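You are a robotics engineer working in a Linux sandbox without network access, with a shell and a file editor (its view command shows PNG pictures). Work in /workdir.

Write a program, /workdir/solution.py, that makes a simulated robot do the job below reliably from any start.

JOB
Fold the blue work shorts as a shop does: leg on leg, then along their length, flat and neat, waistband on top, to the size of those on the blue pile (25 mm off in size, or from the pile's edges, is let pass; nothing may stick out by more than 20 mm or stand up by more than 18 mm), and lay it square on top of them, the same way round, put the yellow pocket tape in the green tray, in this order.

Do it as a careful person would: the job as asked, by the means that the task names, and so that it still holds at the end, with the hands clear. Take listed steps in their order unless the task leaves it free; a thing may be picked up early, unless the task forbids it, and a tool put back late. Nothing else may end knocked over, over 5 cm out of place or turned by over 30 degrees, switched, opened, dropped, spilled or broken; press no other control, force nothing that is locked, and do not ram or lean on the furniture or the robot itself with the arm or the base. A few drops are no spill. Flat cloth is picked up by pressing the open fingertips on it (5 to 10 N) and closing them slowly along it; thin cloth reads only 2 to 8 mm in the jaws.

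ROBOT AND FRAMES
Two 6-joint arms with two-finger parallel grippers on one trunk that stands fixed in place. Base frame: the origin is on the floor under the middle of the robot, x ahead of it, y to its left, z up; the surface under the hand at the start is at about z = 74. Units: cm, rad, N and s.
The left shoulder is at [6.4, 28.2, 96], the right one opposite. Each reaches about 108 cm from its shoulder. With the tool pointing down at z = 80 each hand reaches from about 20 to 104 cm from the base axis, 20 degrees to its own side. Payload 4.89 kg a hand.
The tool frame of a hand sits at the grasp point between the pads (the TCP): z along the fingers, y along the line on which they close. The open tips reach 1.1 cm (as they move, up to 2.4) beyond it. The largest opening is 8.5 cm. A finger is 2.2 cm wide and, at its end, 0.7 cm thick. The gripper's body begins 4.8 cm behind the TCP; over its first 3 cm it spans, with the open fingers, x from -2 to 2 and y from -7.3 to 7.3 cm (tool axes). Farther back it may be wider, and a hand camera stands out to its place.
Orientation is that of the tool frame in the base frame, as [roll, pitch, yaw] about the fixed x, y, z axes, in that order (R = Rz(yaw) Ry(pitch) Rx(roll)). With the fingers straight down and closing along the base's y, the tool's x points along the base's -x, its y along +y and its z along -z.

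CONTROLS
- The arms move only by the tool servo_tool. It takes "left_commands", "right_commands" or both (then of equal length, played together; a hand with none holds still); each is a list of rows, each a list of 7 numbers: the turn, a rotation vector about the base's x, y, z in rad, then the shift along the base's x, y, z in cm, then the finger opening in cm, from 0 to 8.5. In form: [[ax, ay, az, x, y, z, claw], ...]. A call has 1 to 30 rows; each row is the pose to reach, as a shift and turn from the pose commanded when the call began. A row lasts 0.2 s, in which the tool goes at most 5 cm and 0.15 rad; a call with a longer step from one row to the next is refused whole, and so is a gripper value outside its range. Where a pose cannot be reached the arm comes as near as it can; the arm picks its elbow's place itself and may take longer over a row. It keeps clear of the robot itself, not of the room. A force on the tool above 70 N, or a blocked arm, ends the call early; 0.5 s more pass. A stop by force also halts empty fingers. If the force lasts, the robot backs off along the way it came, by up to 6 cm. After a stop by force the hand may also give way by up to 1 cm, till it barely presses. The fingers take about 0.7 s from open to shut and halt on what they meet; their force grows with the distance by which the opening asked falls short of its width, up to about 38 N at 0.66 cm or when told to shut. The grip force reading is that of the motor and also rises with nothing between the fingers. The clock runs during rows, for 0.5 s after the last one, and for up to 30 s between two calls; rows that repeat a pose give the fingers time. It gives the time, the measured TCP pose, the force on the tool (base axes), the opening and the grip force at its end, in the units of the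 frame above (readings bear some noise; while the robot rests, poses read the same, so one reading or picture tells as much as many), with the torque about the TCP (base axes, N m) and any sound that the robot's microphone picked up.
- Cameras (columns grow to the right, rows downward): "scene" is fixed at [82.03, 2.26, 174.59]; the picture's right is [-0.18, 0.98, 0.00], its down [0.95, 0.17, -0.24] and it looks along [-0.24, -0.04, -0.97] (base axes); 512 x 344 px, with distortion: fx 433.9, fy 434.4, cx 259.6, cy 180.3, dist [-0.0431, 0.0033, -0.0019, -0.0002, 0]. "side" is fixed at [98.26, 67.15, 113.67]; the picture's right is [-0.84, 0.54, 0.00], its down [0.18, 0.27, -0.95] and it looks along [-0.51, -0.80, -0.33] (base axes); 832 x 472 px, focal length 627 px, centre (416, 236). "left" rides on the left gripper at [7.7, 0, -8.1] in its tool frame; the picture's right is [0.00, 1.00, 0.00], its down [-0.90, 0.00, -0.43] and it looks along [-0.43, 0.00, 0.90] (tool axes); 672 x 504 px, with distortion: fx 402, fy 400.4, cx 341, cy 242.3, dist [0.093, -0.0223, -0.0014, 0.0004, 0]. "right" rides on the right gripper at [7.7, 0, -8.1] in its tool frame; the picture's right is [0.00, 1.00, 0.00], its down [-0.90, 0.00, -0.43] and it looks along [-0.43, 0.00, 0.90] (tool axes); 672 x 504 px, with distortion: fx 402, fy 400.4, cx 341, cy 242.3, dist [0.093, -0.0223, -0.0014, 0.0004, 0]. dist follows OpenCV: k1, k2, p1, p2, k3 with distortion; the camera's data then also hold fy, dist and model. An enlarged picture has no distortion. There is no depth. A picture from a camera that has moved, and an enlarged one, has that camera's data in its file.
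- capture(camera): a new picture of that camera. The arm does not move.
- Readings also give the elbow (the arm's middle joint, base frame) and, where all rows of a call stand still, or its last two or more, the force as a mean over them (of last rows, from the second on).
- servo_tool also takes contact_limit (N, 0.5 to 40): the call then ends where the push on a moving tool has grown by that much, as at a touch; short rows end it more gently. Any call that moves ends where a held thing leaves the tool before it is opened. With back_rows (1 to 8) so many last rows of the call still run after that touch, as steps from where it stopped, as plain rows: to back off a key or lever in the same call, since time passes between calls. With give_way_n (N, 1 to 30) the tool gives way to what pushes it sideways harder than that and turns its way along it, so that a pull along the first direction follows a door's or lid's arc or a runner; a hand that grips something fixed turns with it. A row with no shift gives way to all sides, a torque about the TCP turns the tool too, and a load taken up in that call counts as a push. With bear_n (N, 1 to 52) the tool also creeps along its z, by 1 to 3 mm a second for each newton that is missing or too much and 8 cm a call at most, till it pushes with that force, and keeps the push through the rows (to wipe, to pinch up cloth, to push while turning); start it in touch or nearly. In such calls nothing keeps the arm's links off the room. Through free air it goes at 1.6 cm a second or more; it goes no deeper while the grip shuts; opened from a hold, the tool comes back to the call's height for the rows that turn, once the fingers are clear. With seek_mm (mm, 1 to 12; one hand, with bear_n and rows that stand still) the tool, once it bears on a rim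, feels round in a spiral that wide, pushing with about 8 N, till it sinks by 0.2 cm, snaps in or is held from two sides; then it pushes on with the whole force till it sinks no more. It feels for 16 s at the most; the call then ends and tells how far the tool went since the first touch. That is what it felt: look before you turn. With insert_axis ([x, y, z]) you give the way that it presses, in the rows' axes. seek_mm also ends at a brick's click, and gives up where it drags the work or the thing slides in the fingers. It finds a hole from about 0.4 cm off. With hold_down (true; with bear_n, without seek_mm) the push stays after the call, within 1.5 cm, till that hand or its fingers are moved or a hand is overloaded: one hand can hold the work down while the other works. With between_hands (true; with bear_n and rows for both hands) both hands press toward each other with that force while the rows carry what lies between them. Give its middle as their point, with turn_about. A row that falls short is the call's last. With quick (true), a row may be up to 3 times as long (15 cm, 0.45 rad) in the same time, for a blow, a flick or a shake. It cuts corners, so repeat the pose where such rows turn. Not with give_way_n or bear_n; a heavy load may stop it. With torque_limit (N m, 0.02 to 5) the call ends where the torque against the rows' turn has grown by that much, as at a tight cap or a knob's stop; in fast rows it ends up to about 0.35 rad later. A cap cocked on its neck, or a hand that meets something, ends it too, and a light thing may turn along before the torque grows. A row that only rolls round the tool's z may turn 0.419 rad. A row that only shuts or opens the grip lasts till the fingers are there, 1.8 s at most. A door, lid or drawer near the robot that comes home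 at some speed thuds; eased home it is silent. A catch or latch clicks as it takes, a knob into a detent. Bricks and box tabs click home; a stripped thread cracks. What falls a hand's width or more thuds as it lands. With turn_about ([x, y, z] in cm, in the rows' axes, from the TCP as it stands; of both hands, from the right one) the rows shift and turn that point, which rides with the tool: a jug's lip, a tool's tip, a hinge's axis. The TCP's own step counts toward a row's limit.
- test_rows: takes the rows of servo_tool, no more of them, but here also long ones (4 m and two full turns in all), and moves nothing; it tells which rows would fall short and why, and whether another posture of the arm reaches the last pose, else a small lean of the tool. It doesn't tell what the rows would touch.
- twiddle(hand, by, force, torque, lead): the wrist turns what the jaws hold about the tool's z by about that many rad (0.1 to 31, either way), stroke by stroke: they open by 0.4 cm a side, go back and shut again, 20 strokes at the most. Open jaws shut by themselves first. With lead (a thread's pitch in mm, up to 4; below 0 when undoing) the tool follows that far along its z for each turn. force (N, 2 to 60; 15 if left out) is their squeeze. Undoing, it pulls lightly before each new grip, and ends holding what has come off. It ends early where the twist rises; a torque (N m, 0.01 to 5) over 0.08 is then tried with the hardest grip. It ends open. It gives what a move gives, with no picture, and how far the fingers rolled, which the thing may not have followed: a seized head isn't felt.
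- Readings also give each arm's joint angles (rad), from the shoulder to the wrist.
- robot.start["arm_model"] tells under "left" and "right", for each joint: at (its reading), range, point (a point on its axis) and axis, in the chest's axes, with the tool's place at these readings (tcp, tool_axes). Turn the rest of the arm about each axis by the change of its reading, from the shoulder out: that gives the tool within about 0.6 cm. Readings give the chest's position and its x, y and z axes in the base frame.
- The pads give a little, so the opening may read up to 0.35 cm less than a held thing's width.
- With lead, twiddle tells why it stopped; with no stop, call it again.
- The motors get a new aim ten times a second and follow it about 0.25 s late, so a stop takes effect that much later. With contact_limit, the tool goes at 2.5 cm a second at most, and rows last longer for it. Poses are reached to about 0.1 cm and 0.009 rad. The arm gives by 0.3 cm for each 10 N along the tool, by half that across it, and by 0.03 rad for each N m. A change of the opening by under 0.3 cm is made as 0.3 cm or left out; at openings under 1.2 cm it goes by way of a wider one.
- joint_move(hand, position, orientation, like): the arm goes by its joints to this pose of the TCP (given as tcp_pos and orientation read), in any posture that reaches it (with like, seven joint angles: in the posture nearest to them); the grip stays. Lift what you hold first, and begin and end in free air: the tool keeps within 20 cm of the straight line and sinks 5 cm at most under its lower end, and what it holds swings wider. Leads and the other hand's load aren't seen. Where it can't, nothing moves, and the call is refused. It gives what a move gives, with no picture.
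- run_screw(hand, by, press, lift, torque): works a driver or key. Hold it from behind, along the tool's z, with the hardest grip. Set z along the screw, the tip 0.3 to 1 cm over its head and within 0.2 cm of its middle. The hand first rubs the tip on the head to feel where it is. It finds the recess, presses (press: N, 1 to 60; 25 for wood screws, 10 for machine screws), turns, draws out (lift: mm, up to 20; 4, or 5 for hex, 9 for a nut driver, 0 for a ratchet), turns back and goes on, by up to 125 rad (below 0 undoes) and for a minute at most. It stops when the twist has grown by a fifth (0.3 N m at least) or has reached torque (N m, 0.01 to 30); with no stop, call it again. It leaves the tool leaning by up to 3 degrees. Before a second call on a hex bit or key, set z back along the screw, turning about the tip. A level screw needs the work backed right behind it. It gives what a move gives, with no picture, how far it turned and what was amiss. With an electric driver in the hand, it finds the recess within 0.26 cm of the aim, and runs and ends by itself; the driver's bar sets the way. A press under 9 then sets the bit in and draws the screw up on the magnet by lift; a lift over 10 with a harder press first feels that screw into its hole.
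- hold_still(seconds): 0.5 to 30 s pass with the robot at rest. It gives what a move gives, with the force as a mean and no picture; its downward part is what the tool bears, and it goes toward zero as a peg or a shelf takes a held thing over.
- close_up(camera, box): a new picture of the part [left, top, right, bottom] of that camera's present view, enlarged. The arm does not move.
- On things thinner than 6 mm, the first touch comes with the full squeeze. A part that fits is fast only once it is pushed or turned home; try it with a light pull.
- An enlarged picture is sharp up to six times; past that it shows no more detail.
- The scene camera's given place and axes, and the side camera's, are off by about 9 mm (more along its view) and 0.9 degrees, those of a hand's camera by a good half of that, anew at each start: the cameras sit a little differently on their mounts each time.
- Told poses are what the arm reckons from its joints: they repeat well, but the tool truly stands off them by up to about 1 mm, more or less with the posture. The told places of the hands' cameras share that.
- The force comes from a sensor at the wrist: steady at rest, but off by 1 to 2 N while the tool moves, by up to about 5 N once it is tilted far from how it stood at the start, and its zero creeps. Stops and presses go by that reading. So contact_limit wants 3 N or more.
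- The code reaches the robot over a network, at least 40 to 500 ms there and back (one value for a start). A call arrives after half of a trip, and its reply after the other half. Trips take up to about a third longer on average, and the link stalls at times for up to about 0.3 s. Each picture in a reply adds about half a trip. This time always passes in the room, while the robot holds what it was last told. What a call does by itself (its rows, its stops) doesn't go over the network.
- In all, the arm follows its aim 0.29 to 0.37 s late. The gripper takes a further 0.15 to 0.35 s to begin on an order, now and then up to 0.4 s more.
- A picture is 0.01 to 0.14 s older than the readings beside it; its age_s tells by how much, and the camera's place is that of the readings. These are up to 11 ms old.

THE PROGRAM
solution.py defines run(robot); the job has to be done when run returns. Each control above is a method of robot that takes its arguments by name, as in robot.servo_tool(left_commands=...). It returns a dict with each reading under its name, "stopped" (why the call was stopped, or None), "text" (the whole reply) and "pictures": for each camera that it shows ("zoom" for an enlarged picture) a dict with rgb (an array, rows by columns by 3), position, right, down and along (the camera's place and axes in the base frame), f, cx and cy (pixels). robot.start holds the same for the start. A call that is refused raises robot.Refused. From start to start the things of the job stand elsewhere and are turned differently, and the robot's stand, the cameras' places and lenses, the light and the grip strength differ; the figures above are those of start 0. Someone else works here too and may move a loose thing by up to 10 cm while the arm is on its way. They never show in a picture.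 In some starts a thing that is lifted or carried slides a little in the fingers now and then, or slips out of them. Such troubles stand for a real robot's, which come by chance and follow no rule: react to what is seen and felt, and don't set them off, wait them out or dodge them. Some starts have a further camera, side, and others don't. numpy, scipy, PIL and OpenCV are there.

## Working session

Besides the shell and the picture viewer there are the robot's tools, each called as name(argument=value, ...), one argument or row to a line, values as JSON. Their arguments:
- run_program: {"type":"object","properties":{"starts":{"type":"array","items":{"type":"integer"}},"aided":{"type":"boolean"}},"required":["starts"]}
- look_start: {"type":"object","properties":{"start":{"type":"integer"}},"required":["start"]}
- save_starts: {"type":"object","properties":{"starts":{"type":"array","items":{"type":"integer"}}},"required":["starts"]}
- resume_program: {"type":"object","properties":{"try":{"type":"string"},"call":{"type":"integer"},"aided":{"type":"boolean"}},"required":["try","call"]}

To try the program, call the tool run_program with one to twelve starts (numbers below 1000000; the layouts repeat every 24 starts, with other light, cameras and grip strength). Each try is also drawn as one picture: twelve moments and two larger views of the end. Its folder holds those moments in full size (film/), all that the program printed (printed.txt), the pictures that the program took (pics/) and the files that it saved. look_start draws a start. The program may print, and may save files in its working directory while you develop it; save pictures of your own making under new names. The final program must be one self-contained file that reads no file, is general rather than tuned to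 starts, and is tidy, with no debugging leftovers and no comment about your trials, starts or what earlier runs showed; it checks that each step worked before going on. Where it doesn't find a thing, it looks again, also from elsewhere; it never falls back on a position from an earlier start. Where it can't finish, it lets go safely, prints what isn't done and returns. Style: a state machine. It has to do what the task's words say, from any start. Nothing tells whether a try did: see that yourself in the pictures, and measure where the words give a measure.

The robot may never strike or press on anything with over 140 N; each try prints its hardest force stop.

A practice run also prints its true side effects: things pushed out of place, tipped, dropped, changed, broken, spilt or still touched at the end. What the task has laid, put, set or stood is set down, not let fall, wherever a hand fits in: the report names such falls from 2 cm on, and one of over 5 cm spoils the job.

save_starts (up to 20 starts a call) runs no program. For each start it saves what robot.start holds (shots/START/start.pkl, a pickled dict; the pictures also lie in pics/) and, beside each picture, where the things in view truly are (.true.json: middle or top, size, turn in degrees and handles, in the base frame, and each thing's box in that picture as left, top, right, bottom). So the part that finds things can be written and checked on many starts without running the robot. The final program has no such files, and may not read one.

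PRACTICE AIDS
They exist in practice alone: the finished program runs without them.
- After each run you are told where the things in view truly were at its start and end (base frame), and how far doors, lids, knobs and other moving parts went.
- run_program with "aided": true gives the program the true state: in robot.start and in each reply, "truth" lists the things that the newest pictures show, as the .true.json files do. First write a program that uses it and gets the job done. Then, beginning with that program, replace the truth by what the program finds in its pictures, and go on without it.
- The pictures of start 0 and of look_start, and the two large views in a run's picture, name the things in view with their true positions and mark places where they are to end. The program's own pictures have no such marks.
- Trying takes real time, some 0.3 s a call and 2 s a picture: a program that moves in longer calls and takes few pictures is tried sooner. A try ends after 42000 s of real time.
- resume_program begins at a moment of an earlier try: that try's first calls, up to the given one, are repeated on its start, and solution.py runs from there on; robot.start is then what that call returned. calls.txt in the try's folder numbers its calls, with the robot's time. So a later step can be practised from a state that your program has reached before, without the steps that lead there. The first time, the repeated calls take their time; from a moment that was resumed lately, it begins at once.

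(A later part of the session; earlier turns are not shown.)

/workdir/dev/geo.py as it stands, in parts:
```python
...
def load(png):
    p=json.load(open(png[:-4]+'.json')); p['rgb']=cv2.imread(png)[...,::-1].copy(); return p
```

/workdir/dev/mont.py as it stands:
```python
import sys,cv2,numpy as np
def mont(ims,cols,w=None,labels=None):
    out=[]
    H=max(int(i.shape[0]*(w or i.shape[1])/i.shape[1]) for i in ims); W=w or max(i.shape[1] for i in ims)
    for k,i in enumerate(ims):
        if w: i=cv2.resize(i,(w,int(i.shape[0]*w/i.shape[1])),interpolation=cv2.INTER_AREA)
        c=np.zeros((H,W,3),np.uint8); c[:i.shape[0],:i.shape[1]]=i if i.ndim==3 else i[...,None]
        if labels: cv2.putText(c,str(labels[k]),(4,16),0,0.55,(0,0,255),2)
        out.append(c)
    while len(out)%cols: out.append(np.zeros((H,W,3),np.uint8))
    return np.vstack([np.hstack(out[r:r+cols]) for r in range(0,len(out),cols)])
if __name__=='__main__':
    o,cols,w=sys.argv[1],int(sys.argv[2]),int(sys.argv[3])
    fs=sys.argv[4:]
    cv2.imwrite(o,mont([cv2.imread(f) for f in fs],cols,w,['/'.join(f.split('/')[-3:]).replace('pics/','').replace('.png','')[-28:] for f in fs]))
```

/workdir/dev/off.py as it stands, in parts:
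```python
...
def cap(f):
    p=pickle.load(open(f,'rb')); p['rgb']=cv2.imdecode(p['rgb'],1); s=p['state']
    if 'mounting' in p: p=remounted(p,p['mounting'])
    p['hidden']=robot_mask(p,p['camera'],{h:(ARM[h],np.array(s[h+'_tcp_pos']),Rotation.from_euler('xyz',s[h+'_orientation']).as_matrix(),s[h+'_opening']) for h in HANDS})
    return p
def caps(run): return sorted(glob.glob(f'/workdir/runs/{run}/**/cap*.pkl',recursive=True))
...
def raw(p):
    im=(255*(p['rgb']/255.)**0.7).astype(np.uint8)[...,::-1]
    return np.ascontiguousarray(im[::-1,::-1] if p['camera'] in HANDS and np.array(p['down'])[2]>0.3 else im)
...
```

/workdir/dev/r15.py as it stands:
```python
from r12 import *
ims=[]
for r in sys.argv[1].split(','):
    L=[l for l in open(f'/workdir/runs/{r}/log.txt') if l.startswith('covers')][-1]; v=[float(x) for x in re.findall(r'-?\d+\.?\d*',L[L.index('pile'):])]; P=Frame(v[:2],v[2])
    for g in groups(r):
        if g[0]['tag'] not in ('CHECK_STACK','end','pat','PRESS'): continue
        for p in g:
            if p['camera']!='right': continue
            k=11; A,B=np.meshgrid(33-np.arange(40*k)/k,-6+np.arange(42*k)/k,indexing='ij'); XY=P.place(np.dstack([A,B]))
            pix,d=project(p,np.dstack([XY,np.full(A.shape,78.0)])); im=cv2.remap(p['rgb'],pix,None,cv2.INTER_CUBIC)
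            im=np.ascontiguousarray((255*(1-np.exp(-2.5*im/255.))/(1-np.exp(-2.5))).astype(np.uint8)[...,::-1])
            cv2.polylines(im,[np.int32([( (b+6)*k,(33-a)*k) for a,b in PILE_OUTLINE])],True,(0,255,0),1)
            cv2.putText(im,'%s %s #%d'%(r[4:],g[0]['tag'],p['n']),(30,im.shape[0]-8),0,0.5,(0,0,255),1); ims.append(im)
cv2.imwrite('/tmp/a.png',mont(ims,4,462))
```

View /tmp/a.png

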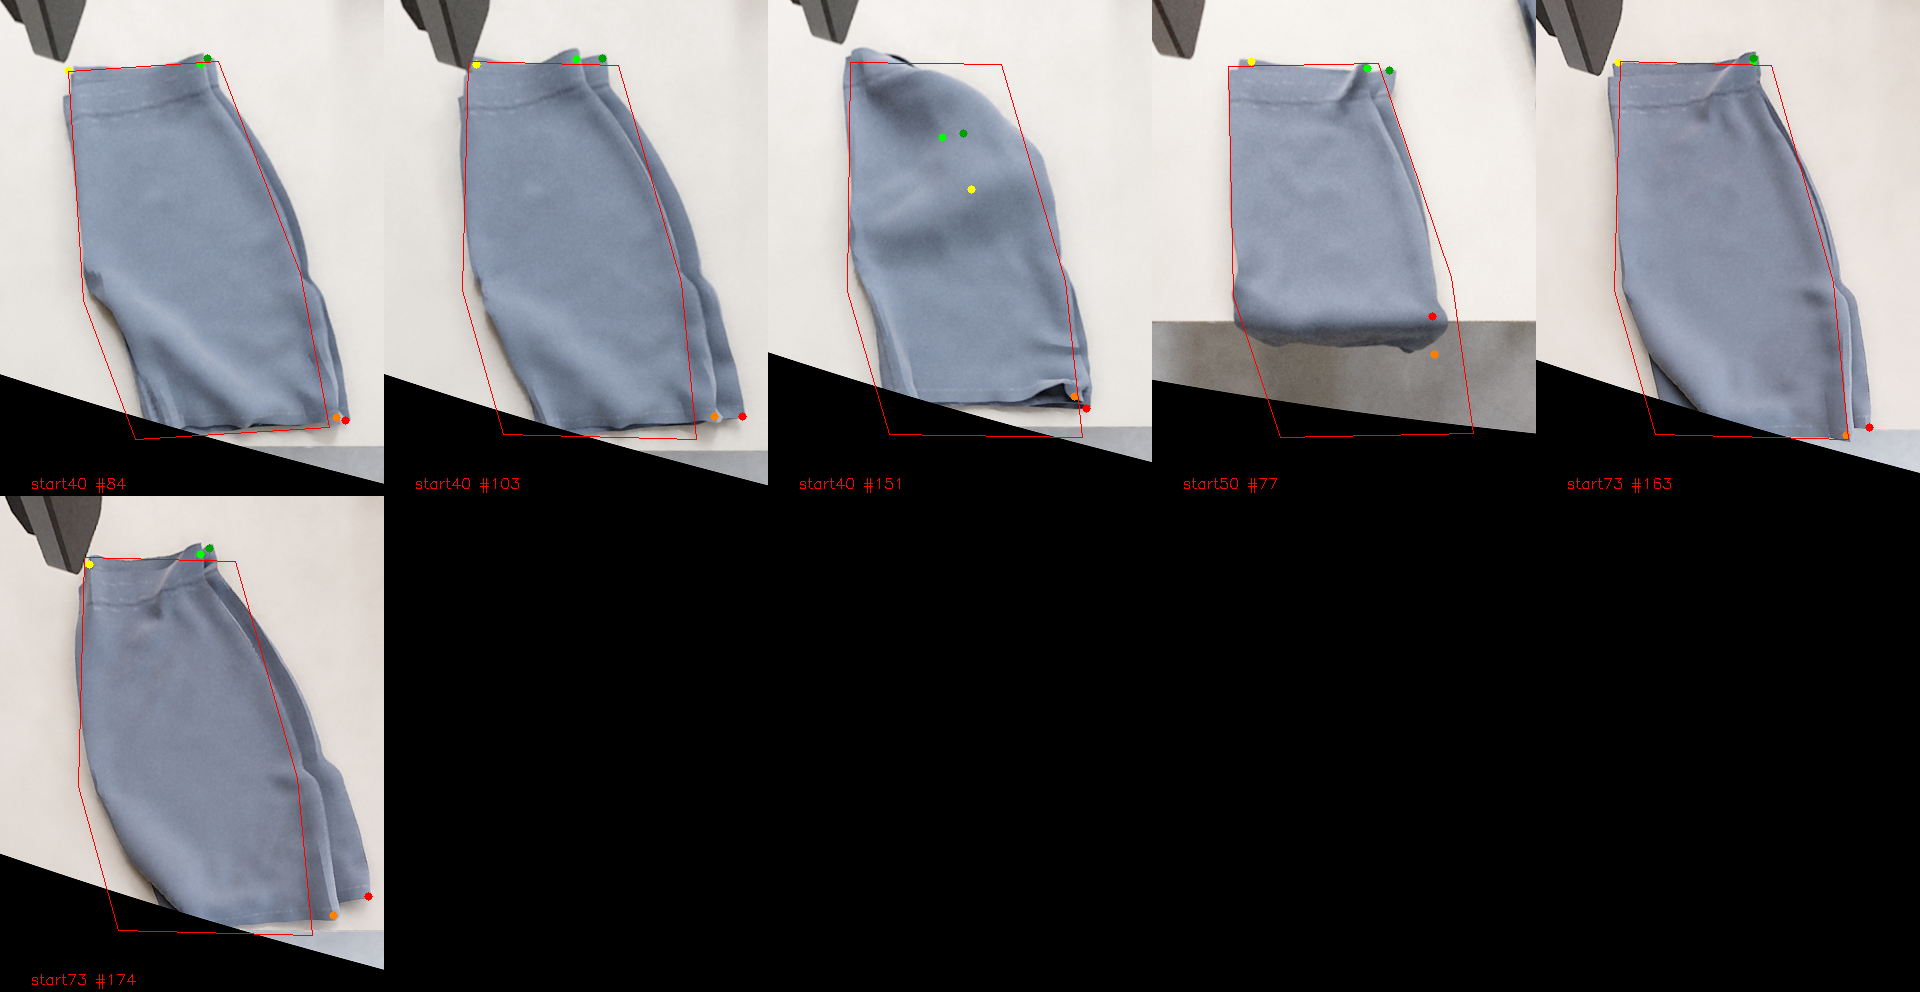

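View /workdir/runs/017_start99/film.png

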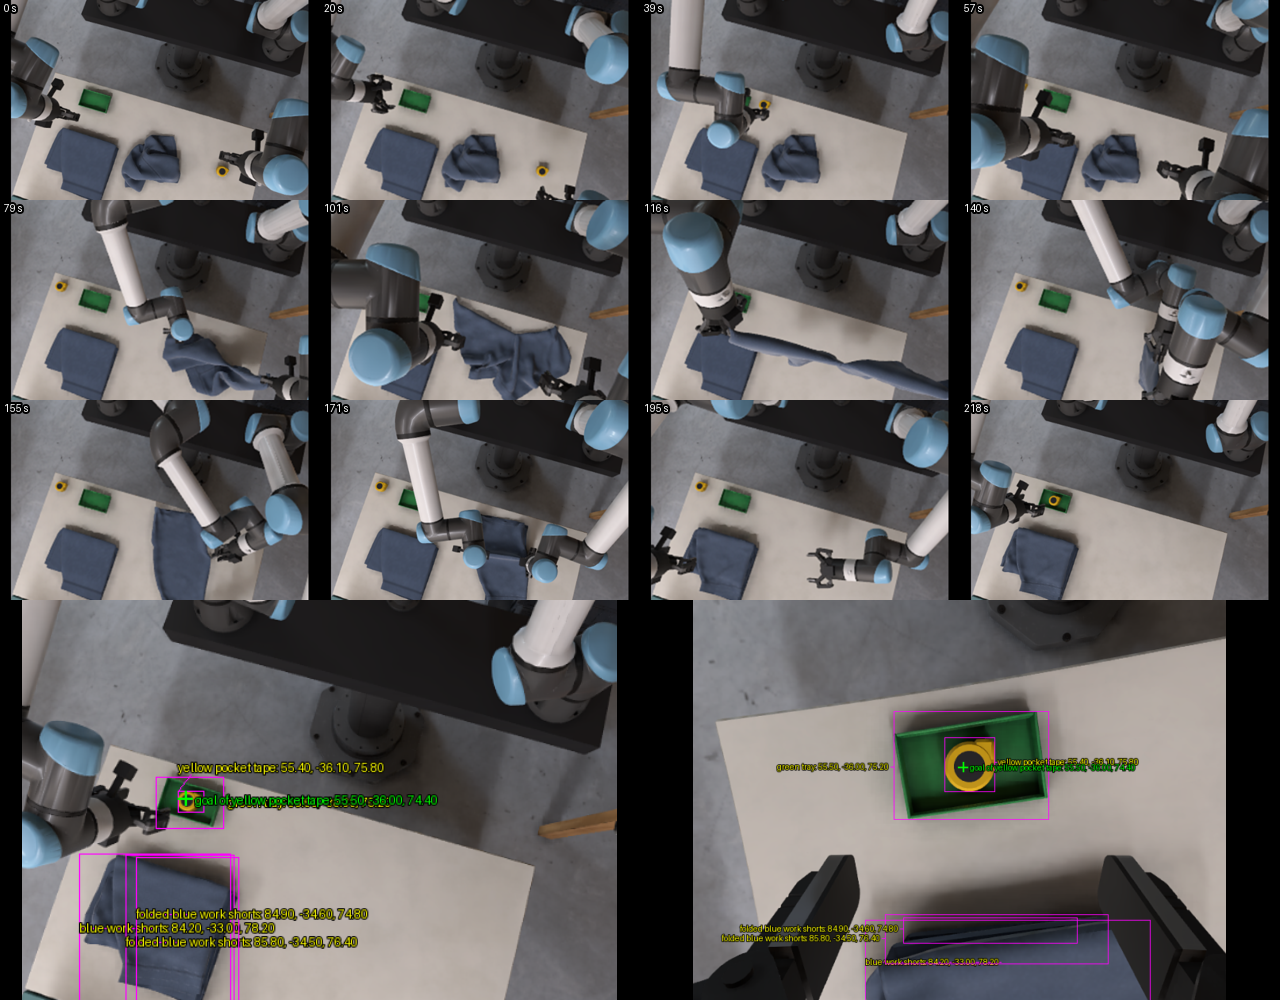

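```bash
cd /workdir/dev; sed -i "s/startswith('covers')/startswith(('covers','lacks'))/" r15.py; python3 r15.py 017_start96,017_start99,017_start107,017_start109; grep -h "on pile" ../runs/017_start*/log.txt | cut -c1-300
```

```text
on pile C [31.0, 2.1, 74.3] W [28.3, 16.5, 74.1] [33.7, 16.0, 77.1] H [22.9, 27.5, 75.7] [27.2, 26.0, 74.1] top 82.3 box [[8.1, 0.5], [9.5, 28.1], [28.0, 26.9], [31.9, 0.3]]
on pile C [27.6, 1.2, 78.3] W [27.8, 18.9, 77.7] [27.2, 16.8, 80.1] H [17.4, 28.6, 77.4] [22.3, 28.4, 77.6] top 80.8 box [[1.5, 0.4], [0.7, 26.8], [22.5, 28.6], [27.4, 0.4]]
on pile C [32.7, 0.3, 77.8] W [33.5, 16.2, 74.1] [32.3, 18.2, 76.1] H [22.1, 26.6, 77.3] [21.9, 29.2, 78.4] top 82.8 box [[9.5, 29.4], [23.3, 28.6], [32.7, 0.3], [7.9, 1.1]]
on pile C [26.5, 1.4, 80.7] W [28.6, 17.3, 77.6] [25.9, 19.0, 79.1] H [19.2, 27.3, 77.4] [17.2, 30.0, 79.1] top 80.9 box [[0.5, 27.8], [19.9, 28.3], [27.1, 1.0], [0.8, 1.0]]
on pile C [33.0, 0.4, 75.6] W [32.9, 17.6, 77.3] [34.1, 17.5, 74.9] H [26.1, 28.3, 76.3] [24.4, 25.3, 75.2] top 82.6 box [[7.1, 1.7], [8.3, 26.3], [27.5, 28.1], [33.0, 0.4]]
on pile C [27.3, 0.8, 78.1] W [26.2, 18.2, 80.3] [28.4, 18.4, 78.1] H [19.6, 28.8, 78.6] [20.6, 26.7, 77.3] top 80.7 box [[-0.0, 1.1], [0.8, 26.2], [20.8, 28.6], [27.3, 0.8]]
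on pile C [32.9, 0.4, 75.4] W [33.7, 17.2, 76.8] [33.2, 17.4, 74.6] H [27.6, 27.7, 75.4] [22.5, 29.1, 74.1] top 82.3 box [[7.7, 1.3], [9.7, 29.8], [27.6, 27.7], [33.1, 0.1]]
on pile C [26.9, 1.0, 78.0] W [26.7, 18.0, 80.2] [27.3, 18.3, 78.2] H [21.2, 28.5, 79.4] [19.4, 30.9, 78.4] top 81.4 box [[0.2, 1.0], [0.3, 28.2], [19.4, 30.9], [26.8, 0.6]]
```

View /tmp/a.png

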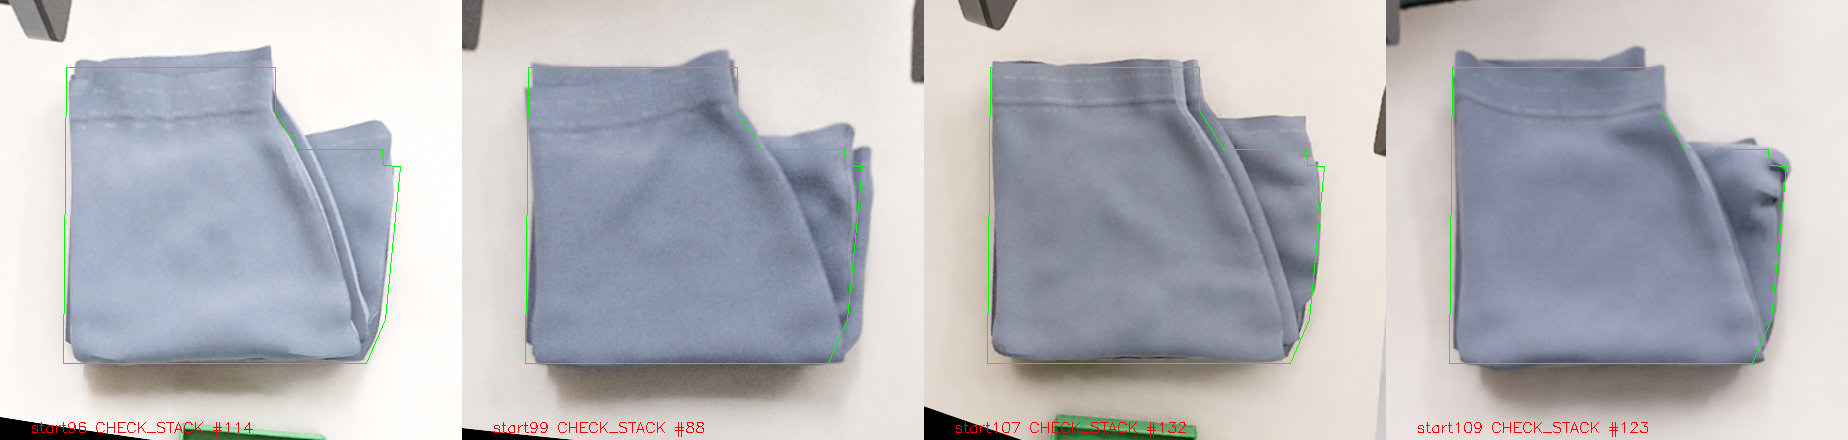

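```bash
cd /workdir/dev; cat > s14.py <<'EOF'
"""raw pictures of a tag"""
from off import *
ims=[]
tags=sys.argv[2].split(','); cams=sys.argv[3].split(',') if len(sys.argv)>3 else None
for r in sys.argv[1].split(','):
    r=r.replace('_','_start')
    for f in caps(r):
        p=pickle.load(open(f,'rb'))
        if p['tag'] not in tags or (cams and p['camera'] not in cams): continue
        p=cap(f); im=raw(p); cv2.putText(im,'%s %s %s'%(r[4:],f[-7:-4],p['camera']),(10,20),0,0.6,(0,0,255),2); ims.append(im)
cv2.imwrite('/tmp/a.png',mont(ims,int(sys.argv[4]) if len(sys.argv)>4 else 3,int(sys.argv[5]) if len(sys.argv)>5 else 672))
EOF
python3 s14.py 017_96,017_99,017_107,017_109 low; ls ../runs | head -40; grep -l "pat\b\|PRESS" ../runs/*/log.txt
```

```text
004_start3
005_start15
005_start3
005_start9
006_start0
006_start1
006_start11
006_start17
006_start2
006_start22
006_start23
006_start5
006_start6
006_start7
006_start8
006_start9
007_start12
007_start13
007_start15
007_start16
007_start19
007_start3
008_start13
008_start15
008_start3
009_start12
009_start13
009_start15
009_start17
009_start21
009_start3
010_start25
010_start29
010_start34
010_start36
010_start43
010_start47
011_start25
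011_start29
011_start34
../runs/009_start12/log.txt
../runs/009_start13/log.txt
../runs/009_start15/log.txt
../runs/009_start17/log.txt
../runs/011_start29/log.txt
../runs/011_start34/log.txt
../runs/011_start43/log.txt
../runs/012_start36/log.txt
../runs/014_start31/log.txt
```

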